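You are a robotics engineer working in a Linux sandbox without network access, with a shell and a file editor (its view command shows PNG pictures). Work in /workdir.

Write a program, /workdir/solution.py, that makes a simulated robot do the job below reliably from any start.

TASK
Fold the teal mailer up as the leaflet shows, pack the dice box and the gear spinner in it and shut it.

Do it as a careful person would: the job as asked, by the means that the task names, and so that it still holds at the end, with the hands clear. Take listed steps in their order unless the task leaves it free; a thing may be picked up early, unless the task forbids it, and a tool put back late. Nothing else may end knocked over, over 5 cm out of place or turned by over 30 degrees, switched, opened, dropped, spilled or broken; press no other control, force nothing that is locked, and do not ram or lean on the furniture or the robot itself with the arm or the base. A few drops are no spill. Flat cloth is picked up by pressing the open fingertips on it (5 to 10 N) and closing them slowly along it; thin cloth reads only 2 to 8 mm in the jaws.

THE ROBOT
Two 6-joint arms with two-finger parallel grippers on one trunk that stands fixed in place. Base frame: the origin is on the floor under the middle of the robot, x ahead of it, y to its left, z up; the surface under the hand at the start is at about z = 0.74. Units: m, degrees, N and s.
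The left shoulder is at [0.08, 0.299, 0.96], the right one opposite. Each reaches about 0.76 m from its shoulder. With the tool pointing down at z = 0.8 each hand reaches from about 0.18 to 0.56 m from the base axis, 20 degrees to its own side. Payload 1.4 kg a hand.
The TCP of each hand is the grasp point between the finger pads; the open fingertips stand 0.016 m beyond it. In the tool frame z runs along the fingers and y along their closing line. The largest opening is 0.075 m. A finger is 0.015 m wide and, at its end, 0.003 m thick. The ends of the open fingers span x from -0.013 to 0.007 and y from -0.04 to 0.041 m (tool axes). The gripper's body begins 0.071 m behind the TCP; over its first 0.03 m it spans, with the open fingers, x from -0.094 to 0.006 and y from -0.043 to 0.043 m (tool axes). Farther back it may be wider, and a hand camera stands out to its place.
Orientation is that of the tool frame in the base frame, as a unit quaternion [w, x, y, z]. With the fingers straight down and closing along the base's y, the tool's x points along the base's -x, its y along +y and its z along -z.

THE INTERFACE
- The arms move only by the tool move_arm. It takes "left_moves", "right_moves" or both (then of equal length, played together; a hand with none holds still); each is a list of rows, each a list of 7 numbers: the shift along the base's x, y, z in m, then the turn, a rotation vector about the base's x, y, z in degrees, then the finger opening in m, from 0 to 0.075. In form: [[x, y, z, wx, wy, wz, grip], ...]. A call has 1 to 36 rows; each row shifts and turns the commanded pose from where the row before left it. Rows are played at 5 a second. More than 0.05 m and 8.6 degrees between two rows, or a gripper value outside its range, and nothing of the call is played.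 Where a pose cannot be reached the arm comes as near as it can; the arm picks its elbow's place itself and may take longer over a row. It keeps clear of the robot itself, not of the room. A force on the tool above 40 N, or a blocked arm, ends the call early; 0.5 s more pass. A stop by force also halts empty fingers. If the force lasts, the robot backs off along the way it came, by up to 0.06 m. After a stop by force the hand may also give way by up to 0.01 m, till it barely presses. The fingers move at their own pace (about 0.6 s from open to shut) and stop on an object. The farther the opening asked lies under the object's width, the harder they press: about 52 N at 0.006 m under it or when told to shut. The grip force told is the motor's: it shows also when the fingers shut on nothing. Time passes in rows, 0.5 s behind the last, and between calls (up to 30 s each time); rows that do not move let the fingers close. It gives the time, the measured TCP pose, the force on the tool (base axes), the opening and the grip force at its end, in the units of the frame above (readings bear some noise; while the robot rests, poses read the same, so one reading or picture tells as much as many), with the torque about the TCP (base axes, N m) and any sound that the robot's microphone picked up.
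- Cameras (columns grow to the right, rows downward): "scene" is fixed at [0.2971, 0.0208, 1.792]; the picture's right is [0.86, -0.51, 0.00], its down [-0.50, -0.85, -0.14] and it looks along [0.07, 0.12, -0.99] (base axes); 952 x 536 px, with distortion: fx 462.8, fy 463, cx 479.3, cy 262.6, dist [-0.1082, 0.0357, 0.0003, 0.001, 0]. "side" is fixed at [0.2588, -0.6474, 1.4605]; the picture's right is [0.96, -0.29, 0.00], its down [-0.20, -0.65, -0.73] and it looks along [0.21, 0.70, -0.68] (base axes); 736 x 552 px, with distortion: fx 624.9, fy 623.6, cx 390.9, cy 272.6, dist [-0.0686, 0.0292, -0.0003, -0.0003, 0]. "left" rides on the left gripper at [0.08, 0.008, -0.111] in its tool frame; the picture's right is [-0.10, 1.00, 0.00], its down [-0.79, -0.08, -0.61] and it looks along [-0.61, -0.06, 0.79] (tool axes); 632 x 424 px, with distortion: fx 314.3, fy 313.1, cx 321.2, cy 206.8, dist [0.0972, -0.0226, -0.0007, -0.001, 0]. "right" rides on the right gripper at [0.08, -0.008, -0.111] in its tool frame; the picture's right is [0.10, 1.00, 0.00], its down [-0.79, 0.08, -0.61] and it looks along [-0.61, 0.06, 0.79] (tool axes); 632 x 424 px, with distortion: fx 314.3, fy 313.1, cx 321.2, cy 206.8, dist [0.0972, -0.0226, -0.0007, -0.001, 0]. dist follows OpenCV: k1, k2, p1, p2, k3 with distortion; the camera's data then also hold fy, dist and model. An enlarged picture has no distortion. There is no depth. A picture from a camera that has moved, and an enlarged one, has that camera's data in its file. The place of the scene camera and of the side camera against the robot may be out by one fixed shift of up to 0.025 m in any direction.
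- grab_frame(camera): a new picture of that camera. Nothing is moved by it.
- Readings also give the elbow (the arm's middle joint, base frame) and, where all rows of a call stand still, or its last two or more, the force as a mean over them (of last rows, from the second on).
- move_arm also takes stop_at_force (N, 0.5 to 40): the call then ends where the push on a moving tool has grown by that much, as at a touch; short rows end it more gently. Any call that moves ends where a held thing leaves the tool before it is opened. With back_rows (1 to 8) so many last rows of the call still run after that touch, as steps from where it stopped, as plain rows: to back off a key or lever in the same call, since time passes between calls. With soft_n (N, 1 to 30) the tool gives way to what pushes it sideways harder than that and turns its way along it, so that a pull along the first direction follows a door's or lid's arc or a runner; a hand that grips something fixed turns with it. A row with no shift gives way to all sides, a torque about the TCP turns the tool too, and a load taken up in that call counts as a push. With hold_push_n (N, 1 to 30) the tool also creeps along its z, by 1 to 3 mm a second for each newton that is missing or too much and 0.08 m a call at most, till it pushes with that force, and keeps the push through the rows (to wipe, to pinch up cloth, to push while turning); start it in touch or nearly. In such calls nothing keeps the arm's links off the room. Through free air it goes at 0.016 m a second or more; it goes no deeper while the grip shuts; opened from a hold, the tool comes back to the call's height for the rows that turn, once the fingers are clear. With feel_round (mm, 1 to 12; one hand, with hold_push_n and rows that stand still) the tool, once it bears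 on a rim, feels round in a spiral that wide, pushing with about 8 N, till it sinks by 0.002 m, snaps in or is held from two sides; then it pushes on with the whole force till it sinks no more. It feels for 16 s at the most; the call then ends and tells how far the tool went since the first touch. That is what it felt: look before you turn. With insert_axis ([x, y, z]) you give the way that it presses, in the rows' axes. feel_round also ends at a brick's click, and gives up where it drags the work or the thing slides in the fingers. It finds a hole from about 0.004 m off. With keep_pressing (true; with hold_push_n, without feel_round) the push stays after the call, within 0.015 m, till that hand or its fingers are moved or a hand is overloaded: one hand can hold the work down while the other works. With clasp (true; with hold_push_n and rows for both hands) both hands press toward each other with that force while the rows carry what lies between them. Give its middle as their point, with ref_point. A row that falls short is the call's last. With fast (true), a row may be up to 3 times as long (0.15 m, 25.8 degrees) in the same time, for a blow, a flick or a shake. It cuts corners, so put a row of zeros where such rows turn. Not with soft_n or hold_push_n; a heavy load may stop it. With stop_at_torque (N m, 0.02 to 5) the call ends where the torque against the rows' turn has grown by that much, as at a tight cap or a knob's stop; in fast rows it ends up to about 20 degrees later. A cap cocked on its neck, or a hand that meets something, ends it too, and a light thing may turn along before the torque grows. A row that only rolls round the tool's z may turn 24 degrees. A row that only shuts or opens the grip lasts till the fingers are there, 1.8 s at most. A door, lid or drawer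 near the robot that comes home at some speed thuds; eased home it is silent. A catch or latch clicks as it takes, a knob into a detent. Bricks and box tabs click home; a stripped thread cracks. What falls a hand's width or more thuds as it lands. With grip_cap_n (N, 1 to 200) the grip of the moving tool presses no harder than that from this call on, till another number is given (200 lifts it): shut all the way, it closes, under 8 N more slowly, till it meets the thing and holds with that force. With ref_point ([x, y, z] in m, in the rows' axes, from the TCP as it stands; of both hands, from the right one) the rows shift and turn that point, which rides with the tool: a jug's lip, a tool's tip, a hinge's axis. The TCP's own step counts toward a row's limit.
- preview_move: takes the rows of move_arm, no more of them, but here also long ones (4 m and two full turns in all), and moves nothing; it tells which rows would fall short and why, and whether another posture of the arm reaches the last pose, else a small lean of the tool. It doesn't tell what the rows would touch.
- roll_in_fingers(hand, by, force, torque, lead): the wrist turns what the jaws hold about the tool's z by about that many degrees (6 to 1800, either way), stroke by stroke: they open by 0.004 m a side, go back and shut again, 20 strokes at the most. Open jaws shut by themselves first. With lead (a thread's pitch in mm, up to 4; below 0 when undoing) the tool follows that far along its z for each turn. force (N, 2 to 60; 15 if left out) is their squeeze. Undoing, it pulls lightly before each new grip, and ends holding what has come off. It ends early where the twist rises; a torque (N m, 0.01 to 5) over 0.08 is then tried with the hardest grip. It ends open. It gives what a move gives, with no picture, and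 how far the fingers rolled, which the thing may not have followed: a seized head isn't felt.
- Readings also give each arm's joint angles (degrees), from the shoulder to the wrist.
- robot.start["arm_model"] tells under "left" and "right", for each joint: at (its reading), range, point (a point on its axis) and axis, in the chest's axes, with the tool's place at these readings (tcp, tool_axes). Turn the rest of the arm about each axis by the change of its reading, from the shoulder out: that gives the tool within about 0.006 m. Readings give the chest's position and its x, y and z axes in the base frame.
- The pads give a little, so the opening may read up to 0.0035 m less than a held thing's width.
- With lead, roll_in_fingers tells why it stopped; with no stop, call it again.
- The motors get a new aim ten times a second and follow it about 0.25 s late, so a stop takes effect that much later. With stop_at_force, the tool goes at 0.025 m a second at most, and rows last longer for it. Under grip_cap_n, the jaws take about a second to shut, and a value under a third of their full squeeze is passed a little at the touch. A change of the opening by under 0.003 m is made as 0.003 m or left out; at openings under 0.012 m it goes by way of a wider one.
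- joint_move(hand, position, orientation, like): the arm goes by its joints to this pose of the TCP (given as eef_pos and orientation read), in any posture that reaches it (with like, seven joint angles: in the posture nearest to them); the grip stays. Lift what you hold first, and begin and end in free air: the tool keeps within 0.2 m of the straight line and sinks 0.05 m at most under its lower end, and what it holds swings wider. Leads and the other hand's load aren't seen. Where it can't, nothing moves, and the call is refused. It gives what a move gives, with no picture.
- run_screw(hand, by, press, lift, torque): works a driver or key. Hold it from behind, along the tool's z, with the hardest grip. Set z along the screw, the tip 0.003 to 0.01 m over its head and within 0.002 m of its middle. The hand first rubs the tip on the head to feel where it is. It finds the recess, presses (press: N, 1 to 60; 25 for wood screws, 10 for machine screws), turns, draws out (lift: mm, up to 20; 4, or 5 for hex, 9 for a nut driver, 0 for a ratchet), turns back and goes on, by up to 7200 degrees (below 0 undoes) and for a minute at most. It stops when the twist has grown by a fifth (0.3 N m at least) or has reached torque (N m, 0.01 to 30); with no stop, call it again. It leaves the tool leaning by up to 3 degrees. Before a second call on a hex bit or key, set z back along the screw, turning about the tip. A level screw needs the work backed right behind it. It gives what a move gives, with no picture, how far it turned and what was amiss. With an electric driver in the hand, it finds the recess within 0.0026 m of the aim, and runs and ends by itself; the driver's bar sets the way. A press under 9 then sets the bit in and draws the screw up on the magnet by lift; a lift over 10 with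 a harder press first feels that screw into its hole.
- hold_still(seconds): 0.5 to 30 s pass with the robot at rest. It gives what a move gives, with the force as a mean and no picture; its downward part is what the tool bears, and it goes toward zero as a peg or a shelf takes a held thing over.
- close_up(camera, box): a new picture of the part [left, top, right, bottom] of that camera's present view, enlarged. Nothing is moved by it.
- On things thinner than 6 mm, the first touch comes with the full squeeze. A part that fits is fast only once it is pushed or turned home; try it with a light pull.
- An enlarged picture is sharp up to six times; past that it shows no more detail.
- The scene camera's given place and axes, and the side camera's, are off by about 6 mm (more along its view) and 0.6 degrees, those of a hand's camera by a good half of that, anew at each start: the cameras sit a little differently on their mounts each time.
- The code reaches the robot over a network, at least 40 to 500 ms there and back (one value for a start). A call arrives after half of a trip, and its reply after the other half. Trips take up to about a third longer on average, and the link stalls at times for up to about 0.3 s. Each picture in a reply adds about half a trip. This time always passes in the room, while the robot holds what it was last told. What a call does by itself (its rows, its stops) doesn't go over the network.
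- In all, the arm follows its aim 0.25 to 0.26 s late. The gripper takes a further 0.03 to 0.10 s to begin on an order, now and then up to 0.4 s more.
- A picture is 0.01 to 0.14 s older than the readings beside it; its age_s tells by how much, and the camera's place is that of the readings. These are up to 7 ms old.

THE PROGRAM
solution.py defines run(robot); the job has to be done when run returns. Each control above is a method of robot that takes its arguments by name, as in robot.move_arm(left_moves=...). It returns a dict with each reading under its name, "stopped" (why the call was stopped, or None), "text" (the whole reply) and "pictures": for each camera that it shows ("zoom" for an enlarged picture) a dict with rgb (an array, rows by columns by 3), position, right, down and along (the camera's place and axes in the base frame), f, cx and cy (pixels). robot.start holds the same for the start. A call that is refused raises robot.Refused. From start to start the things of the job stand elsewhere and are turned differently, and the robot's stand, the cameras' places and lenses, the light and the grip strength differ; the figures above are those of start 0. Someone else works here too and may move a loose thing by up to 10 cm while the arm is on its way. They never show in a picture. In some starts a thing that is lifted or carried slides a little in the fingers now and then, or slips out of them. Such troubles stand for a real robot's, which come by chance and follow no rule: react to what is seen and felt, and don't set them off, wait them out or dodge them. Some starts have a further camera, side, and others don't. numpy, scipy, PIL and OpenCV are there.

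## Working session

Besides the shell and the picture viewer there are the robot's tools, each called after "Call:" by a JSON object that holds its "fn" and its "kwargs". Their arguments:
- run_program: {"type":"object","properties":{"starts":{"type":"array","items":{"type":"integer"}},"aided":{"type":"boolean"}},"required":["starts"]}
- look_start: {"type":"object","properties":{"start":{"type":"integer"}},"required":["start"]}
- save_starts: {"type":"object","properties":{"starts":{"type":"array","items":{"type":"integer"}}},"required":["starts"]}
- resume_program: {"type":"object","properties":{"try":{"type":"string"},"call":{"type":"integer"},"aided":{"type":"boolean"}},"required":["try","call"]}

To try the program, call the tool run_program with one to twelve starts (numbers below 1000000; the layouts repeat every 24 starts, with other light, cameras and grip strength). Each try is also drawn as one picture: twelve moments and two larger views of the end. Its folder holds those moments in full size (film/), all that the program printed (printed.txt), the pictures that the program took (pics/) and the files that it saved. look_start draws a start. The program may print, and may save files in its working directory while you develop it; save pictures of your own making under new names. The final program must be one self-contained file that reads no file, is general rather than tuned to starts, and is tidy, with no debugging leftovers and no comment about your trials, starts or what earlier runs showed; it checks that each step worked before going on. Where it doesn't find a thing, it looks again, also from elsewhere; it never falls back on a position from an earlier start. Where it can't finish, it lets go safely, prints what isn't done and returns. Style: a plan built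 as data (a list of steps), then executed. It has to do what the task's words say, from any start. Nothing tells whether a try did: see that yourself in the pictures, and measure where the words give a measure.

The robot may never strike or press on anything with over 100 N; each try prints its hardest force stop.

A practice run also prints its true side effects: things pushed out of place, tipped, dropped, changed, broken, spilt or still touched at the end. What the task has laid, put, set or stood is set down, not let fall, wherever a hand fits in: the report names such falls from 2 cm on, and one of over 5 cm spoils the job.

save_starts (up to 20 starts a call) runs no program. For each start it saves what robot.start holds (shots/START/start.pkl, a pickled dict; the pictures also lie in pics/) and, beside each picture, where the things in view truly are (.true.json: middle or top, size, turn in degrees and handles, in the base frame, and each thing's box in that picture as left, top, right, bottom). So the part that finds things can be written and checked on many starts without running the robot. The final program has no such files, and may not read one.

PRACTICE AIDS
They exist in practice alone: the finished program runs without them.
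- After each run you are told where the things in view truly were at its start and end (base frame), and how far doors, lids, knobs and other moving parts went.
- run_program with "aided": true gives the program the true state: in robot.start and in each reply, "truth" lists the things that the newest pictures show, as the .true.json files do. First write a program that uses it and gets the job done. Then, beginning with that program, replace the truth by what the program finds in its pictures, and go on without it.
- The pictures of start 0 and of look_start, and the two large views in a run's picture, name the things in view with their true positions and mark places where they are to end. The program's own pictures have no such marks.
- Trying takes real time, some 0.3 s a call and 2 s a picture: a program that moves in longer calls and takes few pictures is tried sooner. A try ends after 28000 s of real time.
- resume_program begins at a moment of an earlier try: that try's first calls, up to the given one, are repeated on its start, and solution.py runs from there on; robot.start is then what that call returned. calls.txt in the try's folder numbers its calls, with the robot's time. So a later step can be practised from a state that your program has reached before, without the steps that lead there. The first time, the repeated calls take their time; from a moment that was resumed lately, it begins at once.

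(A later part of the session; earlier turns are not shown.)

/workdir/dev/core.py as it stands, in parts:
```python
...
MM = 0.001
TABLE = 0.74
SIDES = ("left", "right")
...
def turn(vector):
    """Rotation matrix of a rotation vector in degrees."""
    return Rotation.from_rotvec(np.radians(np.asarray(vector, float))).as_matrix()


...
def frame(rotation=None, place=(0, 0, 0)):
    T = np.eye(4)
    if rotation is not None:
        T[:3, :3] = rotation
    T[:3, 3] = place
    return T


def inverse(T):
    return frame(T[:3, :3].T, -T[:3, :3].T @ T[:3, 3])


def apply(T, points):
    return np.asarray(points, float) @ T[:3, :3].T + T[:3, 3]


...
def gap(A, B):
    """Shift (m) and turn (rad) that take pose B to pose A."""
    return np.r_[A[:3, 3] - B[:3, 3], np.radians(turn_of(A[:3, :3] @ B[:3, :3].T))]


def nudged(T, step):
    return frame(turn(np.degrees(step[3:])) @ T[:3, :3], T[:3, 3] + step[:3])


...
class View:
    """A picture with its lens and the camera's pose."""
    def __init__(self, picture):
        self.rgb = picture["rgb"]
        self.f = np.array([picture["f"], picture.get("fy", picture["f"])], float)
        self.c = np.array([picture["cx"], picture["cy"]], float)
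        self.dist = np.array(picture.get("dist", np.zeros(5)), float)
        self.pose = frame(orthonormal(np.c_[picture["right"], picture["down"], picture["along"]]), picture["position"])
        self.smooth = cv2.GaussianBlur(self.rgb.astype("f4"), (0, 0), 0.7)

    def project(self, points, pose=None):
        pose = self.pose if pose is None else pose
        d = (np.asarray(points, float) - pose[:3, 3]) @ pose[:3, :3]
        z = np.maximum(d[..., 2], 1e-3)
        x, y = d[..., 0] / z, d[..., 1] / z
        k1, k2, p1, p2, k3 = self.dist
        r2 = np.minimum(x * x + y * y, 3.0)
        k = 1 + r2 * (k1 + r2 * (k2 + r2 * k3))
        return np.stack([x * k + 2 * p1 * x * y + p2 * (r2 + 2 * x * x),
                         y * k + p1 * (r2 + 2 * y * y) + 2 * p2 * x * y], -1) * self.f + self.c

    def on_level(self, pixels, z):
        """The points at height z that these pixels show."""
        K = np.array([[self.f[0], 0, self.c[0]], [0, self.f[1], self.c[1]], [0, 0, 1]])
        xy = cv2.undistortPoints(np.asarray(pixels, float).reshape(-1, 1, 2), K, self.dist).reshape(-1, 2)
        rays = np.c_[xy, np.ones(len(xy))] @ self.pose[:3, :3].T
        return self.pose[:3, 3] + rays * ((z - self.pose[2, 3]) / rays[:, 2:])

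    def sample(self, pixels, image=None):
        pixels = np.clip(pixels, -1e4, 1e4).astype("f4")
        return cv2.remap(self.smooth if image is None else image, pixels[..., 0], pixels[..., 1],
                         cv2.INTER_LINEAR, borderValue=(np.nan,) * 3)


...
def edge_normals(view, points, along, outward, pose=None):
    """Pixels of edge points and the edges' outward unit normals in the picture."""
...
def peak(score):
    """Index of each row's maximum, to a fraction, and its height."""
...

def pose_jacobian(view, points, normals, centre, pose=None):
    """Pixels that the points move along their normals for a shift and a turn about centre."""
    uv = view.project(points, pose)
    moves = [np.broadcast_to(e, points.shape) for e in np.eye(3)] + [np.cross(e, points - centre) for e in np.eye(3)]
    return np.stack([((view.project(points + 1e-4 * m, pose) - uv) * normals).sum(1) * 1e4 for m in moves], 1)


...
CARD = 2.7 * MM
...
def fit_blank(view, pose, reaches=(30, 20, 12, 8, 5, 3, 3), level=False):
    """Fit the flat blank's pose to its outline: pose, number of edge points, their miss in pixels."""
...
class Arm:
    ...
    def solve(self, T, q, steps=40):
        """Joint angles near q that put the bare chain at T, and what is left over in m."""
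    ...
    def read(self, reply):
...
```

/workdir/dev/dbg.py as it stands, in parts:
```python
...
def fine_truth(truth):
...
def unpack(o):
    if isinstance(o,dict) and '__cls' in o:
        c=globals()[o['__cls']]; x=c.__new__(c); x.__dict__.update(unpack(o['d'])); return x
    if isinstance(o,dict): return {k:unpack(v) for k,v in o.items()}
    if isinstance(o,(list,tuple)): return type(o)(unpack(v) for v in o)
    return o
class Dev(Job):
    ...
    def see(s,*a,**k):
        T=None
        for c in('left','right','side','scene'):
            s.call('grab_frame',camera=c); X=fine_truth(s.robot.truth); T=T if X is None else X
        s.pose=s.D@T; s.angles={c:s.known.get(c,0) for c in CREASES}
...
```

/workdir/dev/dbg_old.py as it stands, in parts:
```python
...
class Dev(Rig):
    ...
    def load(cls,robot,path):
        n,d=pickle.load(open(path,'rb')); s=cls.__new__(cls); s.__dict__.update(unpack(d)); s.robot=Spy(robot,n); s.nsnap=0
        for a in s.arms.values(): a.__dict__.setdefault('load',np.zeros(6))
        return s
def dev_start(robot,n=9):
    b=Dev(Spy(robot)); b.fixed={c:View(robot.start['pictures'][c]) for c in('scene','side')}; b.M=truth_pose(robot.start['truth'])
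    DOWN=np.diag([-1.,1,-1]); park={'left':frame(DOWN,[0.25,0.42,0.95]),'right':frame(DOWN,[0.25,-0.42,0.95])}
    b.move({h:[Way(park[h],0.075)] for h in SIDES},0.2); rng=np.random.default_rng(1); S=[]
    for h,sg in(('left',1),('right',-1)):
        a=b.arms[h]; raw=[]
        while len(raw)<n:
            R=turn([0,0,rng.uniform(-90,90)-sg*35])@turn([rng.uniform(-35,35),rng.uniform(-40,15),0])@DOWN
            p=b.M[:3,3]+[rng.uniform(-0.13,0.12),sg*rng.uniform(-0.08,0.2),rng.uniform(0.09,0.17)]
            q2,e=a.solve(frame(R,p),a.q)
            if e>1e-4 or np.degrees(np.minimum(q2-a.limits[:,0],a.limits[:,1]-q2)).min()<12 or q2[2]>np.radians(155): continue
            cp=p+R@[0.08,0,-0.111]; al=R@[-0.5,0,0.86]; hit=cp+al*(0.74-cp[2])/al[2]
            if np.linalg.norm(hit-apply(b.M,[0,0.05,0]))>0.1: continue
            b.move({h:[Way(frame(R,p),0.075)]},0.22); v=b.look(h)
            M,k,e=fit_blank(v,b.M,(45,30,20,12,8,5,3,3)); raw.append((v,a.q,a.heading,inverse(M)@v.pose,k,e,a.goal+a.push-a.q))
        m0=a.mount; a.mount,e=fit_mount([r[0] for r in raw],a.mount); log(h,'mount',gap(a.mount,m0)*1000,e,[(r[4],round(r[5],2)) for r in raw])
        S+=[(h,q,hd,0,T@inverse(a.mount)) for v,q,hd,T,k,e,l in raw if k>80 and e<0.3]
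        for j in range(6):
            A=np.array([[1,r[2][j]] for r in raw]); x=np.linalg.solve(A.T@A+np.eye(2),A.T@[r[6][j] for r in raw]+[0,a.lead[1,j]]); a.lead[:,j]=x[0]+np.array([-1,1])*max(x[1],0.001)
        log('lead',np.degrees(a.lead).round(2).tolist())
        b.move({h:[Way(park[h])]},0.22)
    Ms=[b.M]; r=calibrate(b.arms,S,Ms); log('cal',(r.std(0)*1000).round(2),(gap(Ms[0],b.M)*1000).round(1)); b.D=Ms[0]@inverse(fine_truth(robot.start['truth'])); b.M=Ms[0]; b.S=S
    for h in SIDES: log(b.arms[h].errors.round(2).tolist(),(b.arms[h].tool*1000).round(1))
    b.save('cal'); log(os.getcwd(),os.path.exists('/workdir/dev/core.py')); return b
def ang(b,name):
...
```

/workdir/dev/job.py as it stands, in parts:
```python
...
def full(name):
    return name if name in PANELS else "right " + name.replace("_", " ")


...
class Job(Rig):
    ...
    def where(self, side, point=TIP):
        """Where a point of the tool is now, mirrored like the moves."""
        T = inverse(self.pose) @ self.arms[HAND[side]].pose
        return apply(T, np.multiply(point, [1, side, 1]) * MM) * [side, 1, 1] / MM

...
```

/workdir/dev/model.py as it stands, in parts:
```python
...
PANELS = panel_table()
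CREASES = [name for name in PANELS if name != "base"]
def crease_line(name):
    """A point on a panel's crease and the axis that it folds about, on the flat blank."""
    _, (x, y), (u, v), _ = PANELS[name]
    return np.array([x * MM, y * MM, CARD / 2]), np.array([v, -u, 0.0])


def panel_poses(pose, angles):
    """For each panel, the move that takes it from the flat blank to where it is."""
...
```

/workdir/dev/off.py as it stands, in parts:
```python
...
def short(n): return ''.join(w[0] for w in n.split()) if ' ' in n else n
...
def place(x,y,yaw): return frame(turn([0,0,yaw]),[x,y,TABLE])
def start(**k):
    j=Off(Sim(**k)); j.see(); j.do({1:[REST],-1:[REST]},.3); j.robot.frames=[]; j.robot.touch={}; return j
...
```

View /workdir/tmp/a.png

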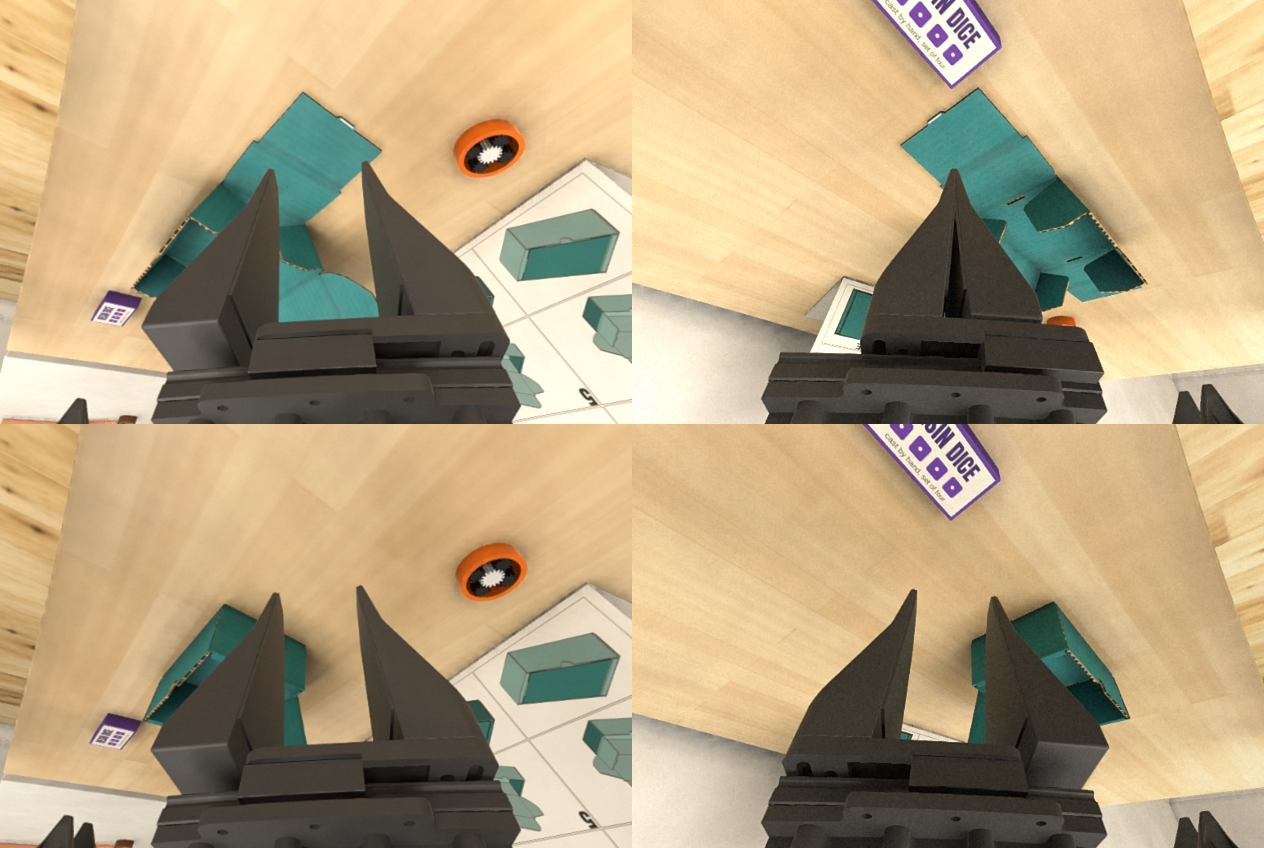

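```bash
cd /workdir
cat > dev/see.py <<'E'


# ---------------------------------------------------------------- seeing the mailer

def panel_rims():
    """Points on the panels' rims with their panel, their direction and whether the card is cut there; and the panels as rasters."""
    rasters = np.zeros((len(PANELS), 1200, 900), "u1")
    for raster, (_, _, _, outline) in zip(rasters, PANELS.values()):
        cv2.fillPoly(raster, [np.round((np.array(outline) * 2 + [450, 600]) * 16).astype("i4")], 1, shift=4)
    card, rims = rasters.max(0), []
    for k, (_, _, _, outline) in enumerate(PANELS.values()):
        for a, b in zip(np.array(outline), np.roll(outline, -1, 0)):
            length = np.linalg.norm(b - a)
            t, n = (b - a) / length, int(length / 6 + 0.3)
            for s in (np.arange(n) + 0.5) / max(n, 1):
                p = a + s * (b - a)
                column, row = np.round((p + [t[1], -t[0]]) * 2 + [450, 600]).astype(int)
                rims.append((*p * MM, 0, *t, 0, k, not card[row, column]))
    rims = np.array(rims)
    return rims[:, :3], rims[:, 3:6], rims[:, 6].astype(int), rims[:, 7] > 0, rasters


RIM_POINT, RIM_ALONG, RIM_PANEL, RIM_CUT, RASTERS = panel_rims()


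def carried_by(crease, name):
    return name is not None and (name == crease or carried_by(crease, PANELS[name][0]))


CARRIES = np.array([[carried_by(crease, name) for crease in CREASES] for name in PANELS])


def panel_stack(pose, angles):
    return np.array(list(panel_poses(pose, angles).values()))


def first_hit(stack, eye, points):
    """How far the first card lies along the rays from eye through the points, as a share of the points' distance."""
    origin = np.einsum("kji,kj->ki", stack[:, :3, :3], eye - stack[:, :3, 3])
    rays = (points - eye) @ stack[:, :3, :3]
    hits = []
    for face in (0, CARD):
        t = (face - origin[:, 2:]) / (rays[..., 2] + 1e-12)
        cells = np.clip((origin[:, None, :2] + t[..., None] * rays[..., :2]) * 2000 + [450.5, 600.5], 0, [899, 1199]).astype(int)
        hits.append(np.where((RASTERS[np.arange(len(stack))[:, None], cells[..., 1], cells[..., 0]) > 0) & (t > 0), t, np.inf))
    return np.min(hits, (0, 1))


def visible_rims(view, stack):
    """The rim points at which this view should show teal ending: place, pixel, outward normal, panel, pixels per mm."""
    eye, R = view.pose[:3, 3], stack[RIM_PANEL, :3, :3]
    points = np.einsum("nij,nj->ni", R, RIM_POINT) + stack[RIM_PANEL, :3, 3]
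    along = np.einsum("nij,nj->ni", R, RIM_ALONG)
    outward = np.cross(along, R[:, :, 2])
    distance = np.linalg.norm(eye - points, axis=1)
    facing, edge_on = (((eye - points) * v).sum(1) / distance for v in (R[:, :, 2], outward))
    points = points + R[:, :, 2] * CARD * (facing > 0)[:, None]
    across = np.cross(along, points - eye)
    across *= (np.sign((across * outward).sum(1)) / np.linalg.norm(across, axis=1))[:, None]
    scale = view.f[0] * MM / distance
    clear = first_hit(stack, eye, points - 1.2 * MM * across) > 1 - (1 + 1.5 / np.maximum(np.abs(facing), 0.1)) * MM / distance
    bare = np.isinf(first_hit(stack, eye, points + 4 * MM * across))
    keep = clear & (np.abs(facing) > 0.08) & (bare | RIM_CUT & (edge_on * scale * CARD / MM > 1.5))
    pixels, normals = edge_normals(view, points[keep], along[keep], across[keep])
    free = np.nan_to_num(view.sample(pixels[:, None], view.free))[:, 0] > 0.99 if keep.any() else []
    return points[keep][free], pixels[free], normals[free], RIM_PANEL[keep][free], scale[keep][free]


def teal_ends(view, pixels, normals, reach):
    """How far along each normal the teal ends, in pixels; nan where it does not."""
    steps = np.arange(-reach - 2, reach + 2.01, 0.5)
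    line = pixels[:, None] + steps[None, :, None] * normals[:, None]
    value, share = view.sample(line, view.green), view.sample(line, view.teal)
    ends = (share[:, :-8] > 0.55) & (share[:, 8:] < 0.45) | (share[:, :-8] > 0.55) & (share[:, 6:-2] < 0.45)
    fall = np.where(ends, value[:, 2:-6] - value[:, 6:-2], -1) / (1 + (steps[4:-4] / reach) ** 2)
    k, height = peak(np.nan_to_num(fall, nan=-1))
    return np.where(height > 0, 0.5 * k - reach, np.nan)


def likeness(views, pose, angles):
    """How well the views bear out this shape: by the teal that it covers and by the rims that are where it has them."""
    stack, score = panel_stack(pose, angles), 0
    for view in views:
        cover = np.zeros(view.coarse.shape, "u1")
        for T, (_, _, _, outline) in zip(stack, PANELS.values()):
            corners = view.project(apply(T, np.c_[outline, np.full(len(outline), 1.35)] * MM))
            cv2.fillPoly(cover, [np.round((corners - 1.5) * 4).astype("i4")], 1, shift=4)
        _, pixels, normals, _, scale = visible_rims(view, stack)
        if len(pixels):
            share = view.sample(pixels[:, None] + (np.arange(-2.4, 3.7, 0.6) * scale[:, None])[..., None] * normals[:, None], view.teal)
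            fall = (np.maximum.accumulate(share, 1) - share).max(1)
            score += np.nansum(np.minimum(fall, 0.6) / 0.6 - 0.4) + view.coarse[cover > 0].sum() * (4 / np.median(scale)) ** 2 / 40
    return score


def fit_shape(views, pose, angles, pose_spread, spreads, view_spreads, reaches):
    """Fit the mailer's pose, its crease angles and the views' poses to the rims; reaches are in mm.
    Gives the pose, the angles, their uncertainty and, for each view, how many rim points fit and how many there are."""
    prior = np.r_[pose_spread, np.radians([spreads[c] for c in CREASES]), np.ravel(view_spreads)] ** -2.0
    total, n = np.zeros(len(prior)), 6 + len(CREASES)
    for reach in reaches:
        stack, rows, misses, scales, counts = panel_stack(pose, angles), [], [], [], []
        hinges = np.array([apply(T, crease_line(c)[0]) for T, c in zip(stack[1:], CREASES)])
        axes = np.array([T[:3, :3] @ crease_line(c)[1] for T, c in zip(stack[1:], CREASES)])
        for i, view in enumerate(views):
            points, pixels, normals, panels, scale = visible_rims(view, stack)
            miss = teal_ends(view, pixels, normals, max(2, round(reach * np.median(scale)))) / scale if len(points) else scale
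            J, slope = np.zeros((len(points), len(prior))), pixel_slope(view, points, normals) / scale[:, None]
            J[:, :6] = np.c_[slope, np.cross(points - pose[:3, 3], slope)]
            J[:, 6:n] = np.einsum("ci,nci->nc", axes, np.cross(points[:, None] - hinges, slope[:, None])) * CARRIES[panels]
            J[:, n + 6 * i:n + 6 * i + 6] = -np.c_[slope, np.cross(points - view.pose[:3, 3], slope)]
            rows.append(J[np.isfinite(miss)])
            misses.append(miss[np.isfinite(miss)])
            counts.append((int((np.abs(miss) < 1.2).sum()), len(points)))
        J, miss, step = np.vstack(rows), np.concatenate(misses), np.zeros(len(prior))
        for width in np.maximum(0.5, reach / np.array([2, 3, 4, 6, 6])):
            w = 1 / (1 + ((miss - J @ step) / width) ** 2) / (3 * width) ** 2
            H = J.T @ (J * w[:, None]) + np.diag(prior)
            step = np.linalg.solve(H, J.T @ (w * miss) - prior * total)
        total += step
        pose = nudged(pose, step[:6])
        angles = {c: angles[c] + np.degrees(d) for c, d in zip(CREASES, step[6:n])}
        for view, d in zip(views, step[n:].reshape(-1, 6)):
            view.pose = nudged(view.pose, d)
    return pose, angles, dict(zip(CREASES, np.degrees(np.sqrt(np.diag(np.linalg.inv(H))[6:n])))), np.array(counts)


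def scan_creases(views, pose, angles, spreads):
    """Try each uncertain crease through its range, twice over, and keep the angles that the views bear out best."""
    best = dict(angles)
    for width, step in ((2.5, 3), (1, 2)):
        for crease in (c for c in CREASES if spreads[c] > 5):
            tries = best[crease] + np.arange(-width * spreads[crease], width * spreads[crease] + 1, step)
            tries = tries[(tries > (-60 if crease == "lid" else -8)) & (tries < 150)]
            best[crease] = max(tries, key=lambda a: likeness(views, pose, {**best, crease: a}) - 1.5 * ((a - angles[crease]) / spreads[crease]) ** 2)
    return best


def table_map(view, image, cell=3 * MM, z=TABLE):
    """An image of the view as seen from straight above, over the whole work area: rows run along x, columns along y."""
    x, y = np.meshgrid(np.arange(0, 0.95, cell), np.arange(-0.66, 0.66, cell), indexing="ij")
    return np.nan_to_num(view.sample(view.project(np.dstack([x, y, np.full_like(x, z)])), image))


def search_mailer(view, pose, angles, turns):
    """The pose, turned by one of turns and shifted anywhere on the table, at which the mailer's outline covers the most teal."""
    seen, found = 2 * table_map(view, view.teal) - 1, []
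    for a in turns:
        turned = pose @ frame(turn([0, 0, a]))
        cover = np.zeros((201, 201), "u1")
        for T, (_, _, _, outline) in zip(panel_stack(turned, angles), PANELS.values()):
            corners = view.on_level(view.project(apply(T, np.c_[outline, np.zeros(len(outline))] * MM)), TABLE)
            cv2.fillPoly(cover, [np.round(((corners - pose[:3, 3])[:, 1::-1] / (3 * MM) + 100) * 16).astype("i4")], 1, shift=4)
        _, score, _, (column, row) = cv2.minMaxLoc(cv2.filter2D(seen, -1, cover.astype("f4"), borderType=cv2.BORDER_CONSTANT))
        found.append((score / cover.sum(), score, frame(turned[:3, :3], [3 * MM * row, 3 * MM * column - 0.66, TABLE])))
    share, _, pose = max(found, key=lambda f: f[1])
    return pose, share
E
python3 - <<'E'
import re
s=open('/workdir/dev/core.py').read()
s=s.replace('''        self.smooth = cv2.GaussianBlur(self.rgb.astype("f4"), (0, 0), 0.7)
''','''        self.smooth = cv2.GaussianBlur(self.rgb.astype("f4"), (0, 0), 0.7)
        self.green = self.smooth[..., 1] - self.smooth[..., 0]
        self.teal = np.clip(self.green / (self.smooth[..., :2].sum(2) + 12) / 0.3, 0, 1)
        self.hide([])

    def hide(self, bodies):
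        """Leave out the picture's border and what lies behind these convex bodies."""
        free = np.zeros(self.teal.shape, "u1")
        free[4:-4, 4:-4] = 1
        for corners in bodies:
            cv2.fillConvexPoly(free, cv2.convexHull(np.clip(self.project(corners), -1e4, 1e4).astype("i4")), 0)
        self.free = free.astype("f4")
        self.coarse = cv2.resize((2 * self.teal - 1) * self.free, None, fx=0.25, fy=0.25, interpolation=cv2.INTER_AREA)
''')
s=s.replace('''def pose_jacobian(view,''','''def pixel_slope(view, points, normals, pose=None):
    """Pixels that the points move along their normals for each metre that they are shifted along x, y and z."""
    uv = view.project(points, pose)
    return np.stack([((view.project(points + 1e-4 * e, pose) - uv) * normals).sum(1) * 1e4 for e in np.eye(3)], 1)


def pose_jacobian(view,''')
open('/workdir/dev/core.py','w').write(s)
E
cat > tmp/ds.py <<'E'
import glob,pickle,os,json,re,time
__name__='offline'
for f in('core','model','see','job','steps','dbg'): exec(compile(open(f'/workdir/dev/{f}.py').read(),f,'exec'))
def pic(f):
    p=json.load(open(f)); p['rgb']=np.array(Image.open(f[:-5]+'.png').convert('RGB')); return p
def hand_bodies(T,w):
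    B=[]
    for s in(1,-1): B.append(apply(T,np.array([(x,s*(w/2+u),z) for x,z,o in((7,18,5),(-9,18,5),(8,-15,11),(-40,-15,11),(9,-60,34),(-94,-68,34)) for u in(-2,o)])*MM))
    return B+[apply(T,np.array([(x,y,z) for x in(9,-96) for y in(-62,62) for z in(-55,-100)])*MM)]
def old(run):
    d=glob.glob(f'/workdir/runs/{run}*')[0]; calls=[int(l.split()[0]) for l in open(d+'/calls.txt') if 'grab_frame' in l or 'close_up' in l]
    fs=sorted(f for f in glob.glob(d+'/pics/*.json') if 'true' not in f); calls=calls[-len(fs):]
    for i in range(len(fs)-3):
        if 'left' in fs[i] and 'scene' in fs[i+3] and os.path.exists(f'{d}/ck/{calls[i+3]+4}.pkl') or 'left' in fs[i] and 'scene' in fs[i+3]:
            n=calls[i+3]
            try: _,truth,st=pickle.load(open(f'{d}/ck/{n}.pkl','rb'))
            except: continue
            st=unpack(st); T=fine_truth(truth)
            if T is None: continue
            V=[]
            for h,f in zip(SIDES,fs[i:]):
                v=View(pic(f)); a=st['arms'][h]; v.pose=a.pose@a.mount; v.hide(hand_bodies(a.pose,a.width/MM)); V.append(v)
            yield n,V,View(pic(fs[i+3])),st['D']@T,{c:st['known'].get(c,0) for c in CREASES}
def draw(views,pose,angles,path='/workdir/tmp/a.png',h=420):
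    ims=[]
    for v in views:
        im=(v.rgb*(0.6+0.4*v.free[...,None])).astype('u1')[...,::-1].copy(); P,uv,n,k,sc=visible_rims(v,panel_stack(pose,angles)); m=teal_ends(v,uv,n,3)/sc
        lo=np.maximum(uv.min(0)-25,0).astype(int); hi=np.minimum(uv.max(0)+25,im.shape[1::-1]).astype(int); z=min(h/(hi-lo)[1],1.4*h/(hi-lo)[0])
        im=cv2.resize(im[lo[1]:hi[1],lo[0]:hi[0]],None,fx=z,fy=z); im=cv2.copyMakeBorder(im,0,h+2-im.shape[0],0,4,0)
        for p,e in zip((uv-lo+.5)*z-.5,m): cv2.circle(im,tuple((p*16).astype(int)),20,(0,255,255) if abs(e)<1.2 else (0,0,255),-1,cv2.LINE_AA,4)
        ims.append(im)
    out=np.hstack(ims); cv2.imwrite(path,out); return out
HANDSP=[1e-3]*3+[np.radians(.15)]*3
E
cat > tmp/v1.py <<'E'
exec(open('/workdir/tmp/ds.py').read())
print(len(RIM_POINT),RIM_CUT.sum(), [k for k,(a,b,c,o) in PANELS.items() if cv2.contourArea(np.array(o,'f4'),True)<0])
cam=None; out=[]
for run in('033','036','037','043','045','047','049'):
  for n,V,S,T,A in old(run):
    if cam is None:
        P,sh=search_mailer(S,place(.4,0,0),A,range(0,360,6)); print('search',sh,gap(P,T)); S.pose=T@inverse(P)@S.pose
        print(fit_shape([S],T,A,[1e-6]*6,{c:1e-3 for c in CREASES},[[.02]*3+[.01]*3],(20,10,6,4,3,3))[3]); cam=S.pose
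    S.pose=cam; t=time.time(); views=V+[S]
    P,B,U,c=fit_shape(views,T,A,[.01,.01,2e-4,.002,.002,.1],{c:5 for c in CREASES},[HANDSP]*3,(6,4,3,2,2))
    print(run,n,(gap(P,T)*[1e3,1e3,1e3,57,57,57]).round(1),c.tolist(),' '.join(f'{short(k)}={A[k]:.0f}{B[k]-A[k]:+.0f}~{U[k]:.0f}' for k in A if abs(B[k]-A[k])>2.5))
    if (run,n) in(('037',209),('047',394)): out.append(draw(views,P,B))
t=time.time(); likeness(views,P,B); print(time.time()-t)
w=max(o.shape[1] for o in out); cv2.imwrite('tmp/a.png',np.vstack([cv2.copyMakeBorder(o,0,0,0,w-o.shape[1],0) for o in out]))
E
python3 tmp/v1.py
```

```text
Traceback (most recent call last):
  File "/workdir/tmp/v1.py", line 1, in <module>
    exec(open('/workdir/tmp/ds.py').read())
    ~~~~^^^^^^^^^^^^^^^^^^^^^^^^^^^^^^^^^^^
  File "<string>", line 3, in <module>
  File "see", line 45
    hits.append(np.where((RASTERS[np.arange(len(stack))[:, None], cells[..., 1], cells[..., 0]) > 0) & (t > 0), t, np.inf))
                                                                                              ^
SyntaxError: closing parenthesis ')' does not match opening parenthesis '['
```

```bash
cd /workdir && sed -i 's/cells\[..., 1\], cells\[..., 0\]) > 0) & (t > 0)/cells[..., 1], cells[..., 0]] > 0) \& (t > 0)/' dev/see.py && python3 tmp/v1.py 2>&1 | cut -c1-220
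```

```text
858 329 []
search 0.36867966250121204 [ 0.0046 -0.0248  0.      0.      0.      0.0174]
[[208 259]]
036 118 [-0.9  0.9 -0.  -0.  -0.  -0.2] [[102, 104], [66, 67], [208, 259]] 
036 138 [-0.5 -1.1 -0.  -0.   0.   0.1] [[38, 74], [139, 154], [188, 212]] 
036 170 [-0.7 -0.7 -0.  -0.  -0.  -0.1] [[61, 83], [112, 126], [167, 217]] 
037 142 [-0.5 -1.2 -0.  -0.   0.   0.1] [[38, 74], [139, 154], [188, 212]] 
037 150 [-0.1 -1.  -0.  -0.1  0.  -0. ] [[82, 95], [101, 114], [226, 239]] 
037 179 [ 0.1 -0.1 -0.1 -0.  -0.   0.1] [[86, 97], [83, 92], [229, 252]] 
037 209 [-0.3 -0.5 -0.1 -0.  -0.   0.1] [[91, 91], [63, 72], [236, 267]] 
037 218 [-0.4 -0.3 -0.1 -0.  -0.  -0.1] [[91, 92], [69, 75], [213, 267]] 
037 227 [-0.6 -0.2 -0.1 -0.  -0.  -0. ] [[92, 94], [67, 73], [210, 267]] 
037 257 [-1.2  0.1 -0.1 -0.  -0.  -0.1] [[100, 104], [80, 98], [230, 253]] 
043 278 [ 0.6 -0.3 -0.1  0.   0.   0.4] [[84, 89], [78, 96], [198, 226]] 
043 290 [-0.3  0.  -0.  -0.  -0.  -0.2] [[118, 121], [61, 76], [213, 257]] 
045 341 [-0.2 -0.3 -0.1 -0.   0.   0. ] [[54, 56], [67, 74], [187, 219]] rbe=90-5~3
047 353 [-0.1 -0.2 -0.1 -0.   0.  -0. ] [[40, 43], [17, 25], [180, 207]] 
047 369 [-1.3 -0.5 -0.  -0.   0.  -0.1] [[56, 59], [63, 66], [165, 189]] 
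047 384 [-2.4 -0.6 -0.  -0.  -0.  -0.2] [[51, 54], [45, 91], [101, 178]] 
047 394 [-0.3 -0.5 -0.  -0.  -0.  -0.1] [[56, 58], [58, 66], [166, 203]] tuck=64-3~1
049 420 [-1.3 -0.5 -0.   0.   0.  -0.2] [[42, 46], [55, 59], [152, 183]] 
0.011884927749633789
```

View /workdir/tmp/a.png

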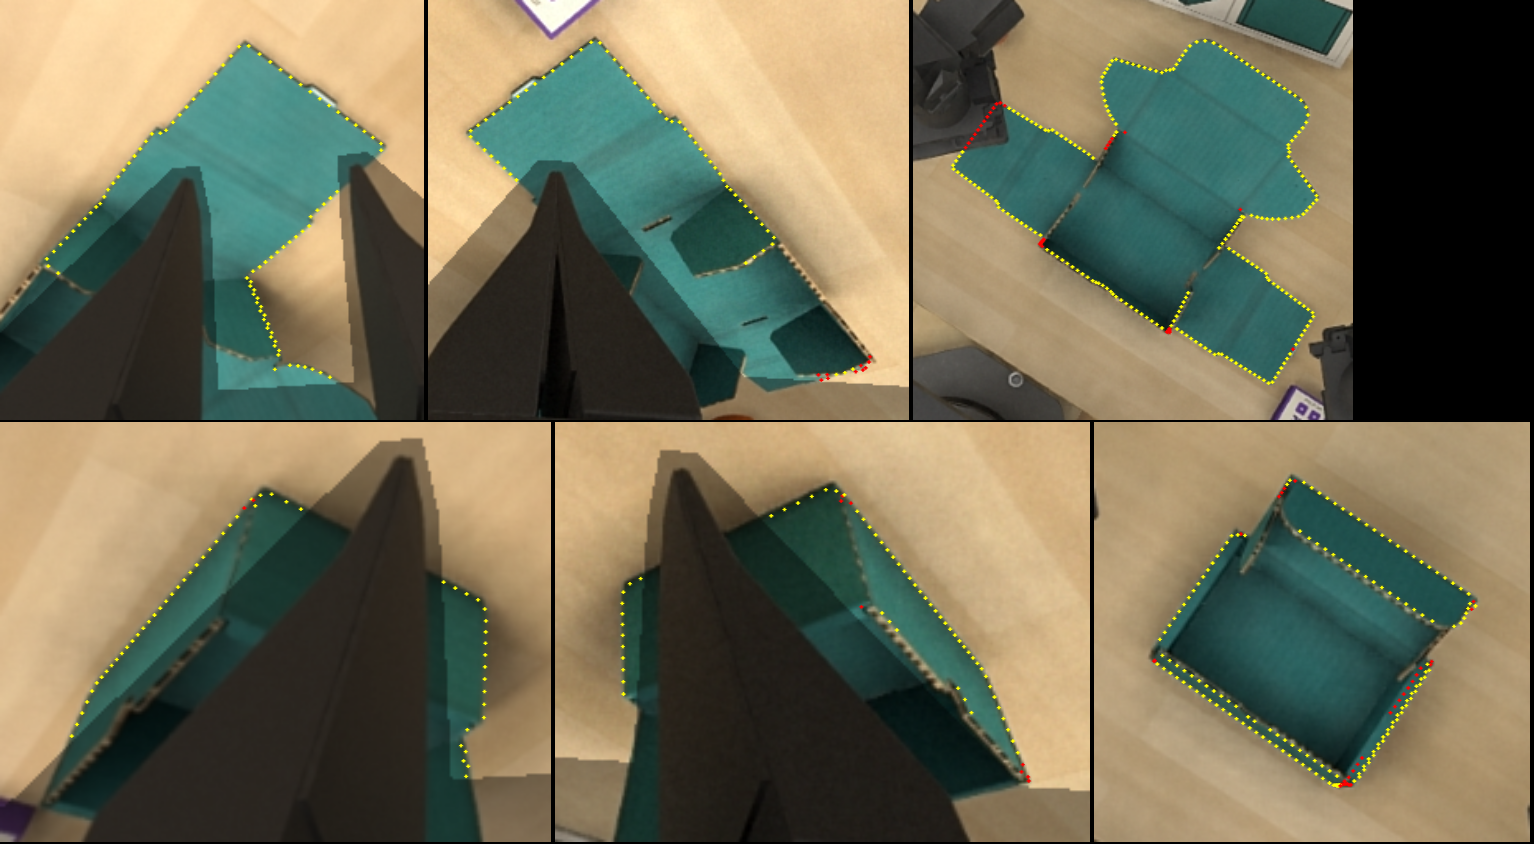

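```bash
cd /workdir && grep -h '!!' runs/*/log.txt | sed 's/[0-9.]\+/N/g' | cut -c1-250 | sort | uniq -c | sort -rn | head -14; cat > tmp/c1.py <<'E'
exec(open('/workdir/tmp/ds.py').read())
R={k:[] for k in('teal','table','purple','orange','tableo','tablep')}
for k in range(40):
    st=pickle.load(open(f'shots/{k}/start.pkl','rb'))
    for c in st['pictures']:
        v=View(st['pictures'][c]); r,g,b=v.smooth.transpose(2,0,1); t=json.load(open(f'shots/{k}/pics/000_{c}.true.json'))['things']
        I={'teal':(g-r)/(g+r+12),'purple':(b-g)/(b+g+12)-np.maximum(0,(g-r)/(g+r+12)),'orange':(r-g)/(r+g+12)}
        for x in t:
            key={'teal mailer':'teal','dice box':'purple','gear spinner':'orange'}.get(x['name'])
            if key:
                l,tp,rr,bt=x['box']; a=I[key][max(tp,0):bt,max(l,0):rr]
                if a.size>100: R[key].append(np.percentile(a,{'teal':70,'purple':90,'orange':85}[key]))
        uv=v.project(np.array([[(x,y,.74) for x in np.arange(.35,.63,.01)] for y in np.arange(-.5,.5,.01)]))
        for key,kk in(('teal','table'),('orange','tableo'),('purple','tablep')):
            a=v.sample(uv,I[key]); w=v.sample(uv,(r-b)/(r+b))>.08
            if w.sum()>200: R[kk].append(np.median(a[w]))
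for k,v in R.items(): print(k,len(v),np.percentile(v,[0,5,15,50,95,100]).round(2))
E
python3 tmp/c1.py; df -h /workdir | tail -1
```

```text
     34    !! N move_arm  stops so far: N, the hardest at N N
     12    !! N move_arm  right hand out of reach, approached as far as the arm can: row N (row N: the arm would meet the other arm; short by N m and N degrees)
      6    !! N move_arm stopped in row N (left hand): the force on the tool passed its limit at N N (the readings are from after the stop); the commanded pose is now the measured one stops so far: N, the hardest at N N / stopped in row N (left hand): the fo
      6    !! N move_arm  right hand out of reach, approached as far as the arm can: row N (row N: the arm would meet the robot's body; short by N m and N degrees)
      3    !! N move_arm stopped in row N (right hand): the force on the tool passed its limit at N N (the readings are from after the stop); the commanded pose is now the measured one stops so far: N, the hardest at N N / stopped in row N (right hand): the 
      3    !! N move_arm  left hand out of reach, approached as far as the arm can: row N (row N: the arm would meet the other arm; short by N m and N degrees) / the left forearm leant on something, up to N N
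      2    !! N move_arm  left hand out of reach, approached as far as the arm can: row N (row N: the arm would meet the robot's body; short by N m and N degrees)
      2    !! N move_arm  heard: click
      1    !! N move_arm stopped in row N (left hand): the held thing left the tool; the commanded pose is now the measured one stopped in row N (left hand): the held thing left the tool; the commanded pose is now the measured one
      1    !! N move_arm  right hand out of reach, approached as far as the arm can: row N (row N: the arm would meet the other arm; short by N m and N degrees) / the left forearm leant on something, up to N N
      1    !! N move_arm  left hand out of reach, approached as far as the arm can: row N (row N: the arm would meet the robot's body; short by N m and N degrees) / stops so far: N, the hardest at N N
      1    !! N move_arm  left hand out of reach, approached as far as the arm can: row N (row N: the arm would meet the other arm; short by N m and N degrees)
      1    !! N hold_still  stops so far: N, the hardest at N N
/dev/vda        252G  2.5G   79G   3% /Traceback (most recent call last):
  File "/workdir/tmp/c1.py", line 11, in <module>
    l,tp,rr,bt=x['box']; a=I[key][max(tp,0):bt,max(l,0):rr]
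               ~^^^^^^^
KeyError: 'box'
```

```bash
cd /workdir && sed -i "s/if key:/if key and 'box' in x:/" tmp/c1.py && python3 tmp/c1.py
```

```text
teal 152 [-0.06  0.31  0.32  0.34  0.36  0.38]
table 160 [-0.09 -0.08 -0.07 -0.05 -0.03 -0.01]
purple 130 [-0.13  0.09  0.15  0.25  0.35  0.37]
orange 111 [0.21 0.26 0.28 0.32 0.36 0.37]
tableo 160 [0.01 0.03 0.04 0.05 0.08 0.09]
tablep 160 [-0.15 -0.14 -0.13 -0.11 -0.08 -0.07]
```

```bash
cd /workdir && python3 - <<'E'
s=open('/workdir/dev/see.py').read()
a=s.index('def visible_rims'); b=s.index('def teal_ends')
s=s[:a]+'''def visible_rims(view, stack):
    """The rim points at which this view should show teal ending, at the card's outline or at a cut edge:
    their places, pixels, outward normals, panels, and the pixels that a millimetre takes there."""
    eye, R = view.pose[:3, 3], stack[RIM_PANEL, :3, :3]
    middle = np.einsum("nij,nj->ni", R, RIM_POINT) + stack[RIM_PANEL, :3, 3]
    along, normal = np.einsum("nij,nj->ni", R, RIM_ALONG), R[:, :, 2]
    outward, distance = np.cross(along, normal), np.linalg.norm(eye - middle, axis=1)
    sight, scale = (eye - middle) / distance[:, None], view.f[0] * MM / distance
    across = np.cross(along, sight)
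    across /= np.linalg.norm(across, axis=1)[:, None]
    thickness, depth = (across * normal).sum(1), (across * outward).sum(1)
    shown = first_hit(stack, eye, middle + CARD / 2 * outward) > 1 - CARD / distance
    cut = RIM_CUT & ((sight * outward).sum(1) > 0) & (np.abs(thickness) * scale * CARD / MM > 1.5)
    outline = np.flatnonzero(~cut & (np.abs(depth) > 0.08))
    cut = np.flatnonzero(cut & shown)
    index = np.r_[outline, cut, cut]
    face = np.r_[np.sign((sight * normal).sum(1))[outline], np.ones(len(cut)), -np.ones(len(cut))]
    ending = across[index] * np.r_[np.sign(depth[outline]), -np.sign(thickness[cut]), np.sign(thickness[cut])][:, None]
    points, n = middle[index] + normal[index] * face[:, None] * CARD / 2, len(outline)
    keep = np.isfinite(first_hit(stack, eye, points - 1.5 * MM * ending))
    keep[:n] &= np.isinf(first_hit(stack, eye, points[:n] + 4 * MM * ending[:n])) & np.isinf(first_hit(stack, eye, points[:n] + (CARD * np.abs(thickness[outline]) + 0.5 * MM)[:, None] * ending[:n]))
    keep[:n] &= np.abs(first_hit(stack, eye, points[:n] - 0.8 * MM * ending[:n]) - 1) < 15 * MM / distance[outline]
    pixels, normals = edge_normals(view, points, along[index], ending)
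    keep &= view.sample(pixels[:, None], view.free)[:, 0] > 0.99
    return points[keep], pixels[keep], normals[keep], RIM_PANEL[index][keep], scale[index][keep]


'''+s[b:]
s=s.replace("rims.append((*p * MM, 0, *t,","rims.append((*p * MM, CARD / 2, *t,")
s=s.replace("stack, rows, misses, scales, counts = panel_stack(pose, angles), [], [], [], []","stack, rows, misses, counts = panel_stack(pose, angles), [], [], 0")
s=s.replace("counts.append((int((np.abs(miss) < 1.2).sum()), len(points)))","counts += np.array([np.bincount(panels, w, len(PANELS)) for w in (np.abs(miss) < 1.2, None)])")
s=s.replace("for each view, how many","for each panel, how many").replace(", np.array(counts)\n",", counts\n")
s=s.replace("seen, found = 2 * table_map(view, view.teal) - 1, []","seen, found = table_map(view, (2 * view.teal - 1) * view.free), []")
open('/workdir/dev/see.py','w').write(s)
E
sed -i 's/c.tolist()/c.sum(1)/' tmp/v1.py; sed -i "s/\[\[.02\]\*3+\[.01\]\*3\],(20,10,6,4,3,3))\[3\])/[[.02]*3+[.01]*3],(20,10,6,4,3,3))[3].sum(1))/" tmp/v1.py; python3 tmp/v1.py | cut -c1-200 | tail -9; cat > tmp/v2.py <<'E'
exec(open('/workdir/tmp/ds.py').read())
T=place(.38,.0372,-84.8); Z={c:0 for c in CREASES}; E=[]
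for f in sorted(glob.glob('runs/010*/pics/*[lt].json'))+sorted(glob.glob('runs/010*/pics/*left.json')):
    if 'true' in f or '000_' in f: continue
    v=View(pic(f)); M,k,e=fit_blank(v,T,(45,30,20,12,8,5,3,3)); a=T@inverse(M)@v.pose; p0=v.pose
    v.hide(hand_bodies(v.pose@inverse(frame(np.c_[[-.1 if 'left' in f else .1,1,0],[-.79,-.08 if 'left' in f else .08,-.61],[-.61,-.06 if 'left' in f else .06,.79]],[.08,.008 if 'left' in f else -.008,-.111])),75))
    P,sh=search_mailer(v,T@frame(None,[.02,-.02,0]),Z,range(-12,13,4)); v.pose=T@inverse(P)@v.pose
    c=fit_shape([v],T,Z,[1e-6]*6,{c:1e-3 for c in CREASES},[[.05]*3+[.1]*3],(20,14,10,6,4,3,2,2))[3]
    E.append(gap(v.pose,a)*[1e3,1e3,1e3,57,57,57]); print(round(sh,2),k,c.sum(1),E[-1].round(2))
    if len(E)>=12: break
print(np.mean(E,0).round(2),np.std(E,0).round(2))
E
python3 tmp/v2.py | tail -7
```

```text
043 278 [ 0.5 -0.7 -0.1  0.   0.   0.3] [507. 579.] 
043 290 [-0.1 -1.  -0.1 -0.  -0.  -0.3] [476. 564.] 
045 341 [-0.2 -0.1 -0.1 -0.   0.   0.1] [328. 402.] 
047 353 [-0.1 -0.4 -0.1 -0.   0.  -0. ] [300. 374.] 
047 369 [-1.3 -0.3 -0.1 -0.  -0.  -0.1] [308. 381.] 
047 384 [-2.5  0.7 -0.  -0.  -0.  -0.2] [232. 377.] 
047 394 [-0.3 -0.1 -0.1 -0.  -0.  -0.1] [372. 483.] 
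049 420 [-1.1  0.  -0.1  0.   0.  -0.2] [219. 279.] 
0.0292203426361084
0.74 217 [143. 155.] [ 0.07  0.03 -0.05  0.   -0.   -0.01]
0.59 234 [131. 145.] [ 0.11 -0.07  0.1  -0.01  0.02  0.01]
0.78 283 [194. 215.] [-0.1  -0.35  0.16  0.04 -0.03 -0.01]
0.61 231 [130. 130.] [-0.27  0.25 -0.03 -0.04 -0.06  0.  ]
0.62 201 [139. 166.] [ 0.03  0.15 -0.09 -0.02 -0.01 -0.01]
0.67 269 [144. 144.] [ 0.1  -0.02 -0.06  0.    0.01 -0.01]
[ 0.02 -0.05  0.01  0.   -0.01  0.  ] [0.11 0.2  0.1  0.03 0.02 0.01]
```

```bash
cd /workdir && cat exp/f4.py | head -20; head -c 900 runs/029*/log.txt; cp -r dev dev_bak3
```

```text
def study(job, side, edge, outward, upright, name, cap, N, bias=3.5):
    edge, outward = np.array([*edge, 0.0]), np.array([*outward, 0.0]); h=HAND[side]
    axis = np.cross(outward, [0, 0, 1]); sign = np.sign(upright[:, 1] @ outward)
    level, outer, middle = turn(-bias * axis) @ upright, (-1, 37.5 * sign, 16), (-1, -8 * sign, 16)
    start = edge + 4 * outward
    def st(tag):
        job.call('grab_frame',camera=h); job.call('grab_frame',camera='scene'); w=job.arms[h].width/MM; T=fine_truth(job.robot.truth); D=inverse(job.pose)@job.D@T
        o=job.where(side,(-1,sign*w/2,16)); i=job.where(side,(-1,-sign*w/2,16))
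        log(f'  {tag}: w{w:.1f} out({(o-edge)@outward:.1f},{o[2]:.1f}) in({(i-edge)@outward:.1f},{i[2]:.1f}) card{(D[:2,3]/MM).round(1)} {show({k:v for k,v in job.known.items() if name in k})}')
    log(name,cap,N)
    job.do({side: [at(start + [0, 0, 60], level, outer, 75), at(start + [0, 0, 8], level, outer)]})
    job.do({side: [at(start, level, outer), stay(force=(0, 0, -N), point=middle, rows=2)]}, 0.05); st('down')
    job.do({side: [stay(40, (0, 0, -N), middle, 5)]}, grip_cap_n=cap); st('shut')
    inner = (-1, -sign * (job.arms[h].width / MM / 2 + 1.5), 16)
    place = job.where(side, inner) * [1, 1, 0] + [0, 0, 2] - 3 * outward
    for r in(6,12,18,24,32):
        raised = turn(r * axis) @ upright
        try: job.do({side: [at(place, raised, inner, force=(0, 0, -N), rows=2)]}, 0.2); st(r)
        except OutOfReach: raised = turn((r-8) * axis) @ upright; break
    job.do({side: [stay(point=inner), at(place + [0, 0, 25], raised, inner, rows=2), stay(75), at(start + [0, 0, 70], upright, outer),REST]}, grip_cap_n=200); st('off'); job.see()
left hand would fall short: row 20, 21, 22, 23, 24, 25, 26, 27, 28, 29, 30, 31, 32, 33 (row 20: the arm would meet the robot's body; short by 0.004 m and 0.0 degrees; no clear posture reaches the last pose from here)
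--
left hand would fall short: row 23, 24, 25, 26, 27, 28, 29, 30, 31, 32, 33 (row 23: the arm would meet the robot's body; short by 0.005 m and 0.0 degrees; no clear posture reaches the last pose from here)
--
right hand would fall short: row 15, 16, 17, 18, 19, 20, 21, 22, 23, 24, 25, 26, 27, 28, 29, 30, 31, 32, 33, 34, 35 (row 15: the arm would meet the other arm; short by 0.01 m and 0.0 degrees; another posture of the arm reaches the last pose)
--
right hand would fall short: row 34, 35 (row 34: the arm would meet the other arm; short by 0.007 m and 0.0 degrees; another posture of the arm reaches the last pose)
--
```

```bash
cd /workdir && ls runs/033_start22 | tr '\n' ' '; for r in 033 036 037 043 045 046 047; do echo "== $r"; f=$(ls runs/${r}_start22/*.py | head -1); sed -n '/^def run(/,$p' $f | grep -v snaps | cut -c1-230; done
```

```text
calls.txt ck film film.png log.txt pics printed.txt s01.png s02.png s03.png s04.png s05.png s06.png solution.py == 033
def run(robot):
    j=resume(robot,'032',55); j.see()
    arrange(j,place(.385,-.045,-121)); j.do({1:[REST],-1:[REST]},.2); j.see(); j.note('seen')
    raise_back(j,1,place(.435,.02,-114),place(.44,0,-90)); j.see(); j.note('end'); log(show(j.angles))
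run=guard(run)
== 036
def run(robot):
    j=resume(robot,'034',114); j.see()
    raise_front(j,1); j.see(); j.note('end'); log(show(j.angles))
    fold_ears(j,1); j.see(); j.note('end'); log(show(j.angles))
run=guard(run)
== 037
def run(robot):
    j=resume(robot,'036',138); j.see()
    carry(j,-1,place(.41,0,-90)); j.see(); j.note('seen')
    for s in(-1,1): fold_ears(j,s); j.see(); j.note('seen')
    raise_side(j,1); roll_side(j,1); j.see(); j.note('end'); log(show(j.angles))
run=guard(run)
== 043
def run(robot):
    j=resume(robot,'041',274); side=1; j.see()
    lean=tool(0,10,6)
    j.do({1:[at((76,-20,100),lean,grip=0),at((76,-10,70),lean)]},.1)
    for f in(5,10,15,20,25):
        j.do({1:[at((76,-10,63),lean,force=(0,0,-f),rows=3)]}); j.note(f'f{f}')
    j.do({1:[stay(rows=2),at((76,-20,100),lean),REST]}); j.see(); j.note('end')
    log(show(j.angles))
run=guard(run)
== 045
def run(robot):
    j=resume(robot,'044',329); side=-1
    j.do({side:[stay(rows=3)]},grip_cap_n=8); j.note('eased'); log(j.reply['left_gripper_force'])
    for f in(4,8,12,16,20):
        j.do({side:[at((79.85,-10,16),ASTRIDE,force=(0,0,-f),rows=3)]}); j.note(f'f{f}'); log(j.where(side).round(1),j.arms['left'].force,j.reply['left_gripper_force'])
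    j.do({side:[stay(rows=2),stay(35,rows=3),at((79.85,-40,100),ASTRIDE),REST]},grip_cap_n=200); j.note('off')
    let_go_side(j,-side)
    j.see(); j.note('end')
    log(show(j.angles))
run=guard(run)
== 046
def run(robot):
    j=resume(robot,'045',341); j.see()
    carry(j,-1,place(.41,0,-90)); j.see()
    for side in(1,-1):
        hold_side(j,-side); twist_wing(j,side); flatten_wing(j,side)
        if side==-1: j.note('before tuck'); j.see(); twist_tuck(j,side)
        let_go_side(j,-side); j.see()
    j.note('end')
    log(show(j.angles))
run=guard(run)
== 047
def run(robot):
    j=resume(robot,'046',349); j.see()
    for side in(1,-1):
        hold_side(j,-side); twist_wing(j,side); flatten_wing(j,side)
        if side==-1: j.see(); twist_tuck(j,side)
        let_go_side(j,-side); j.see()
    j.note('ready'); log(show(j.angles))
    press_side(j,1); close_lid(j,-1)
run=guard(run)
```

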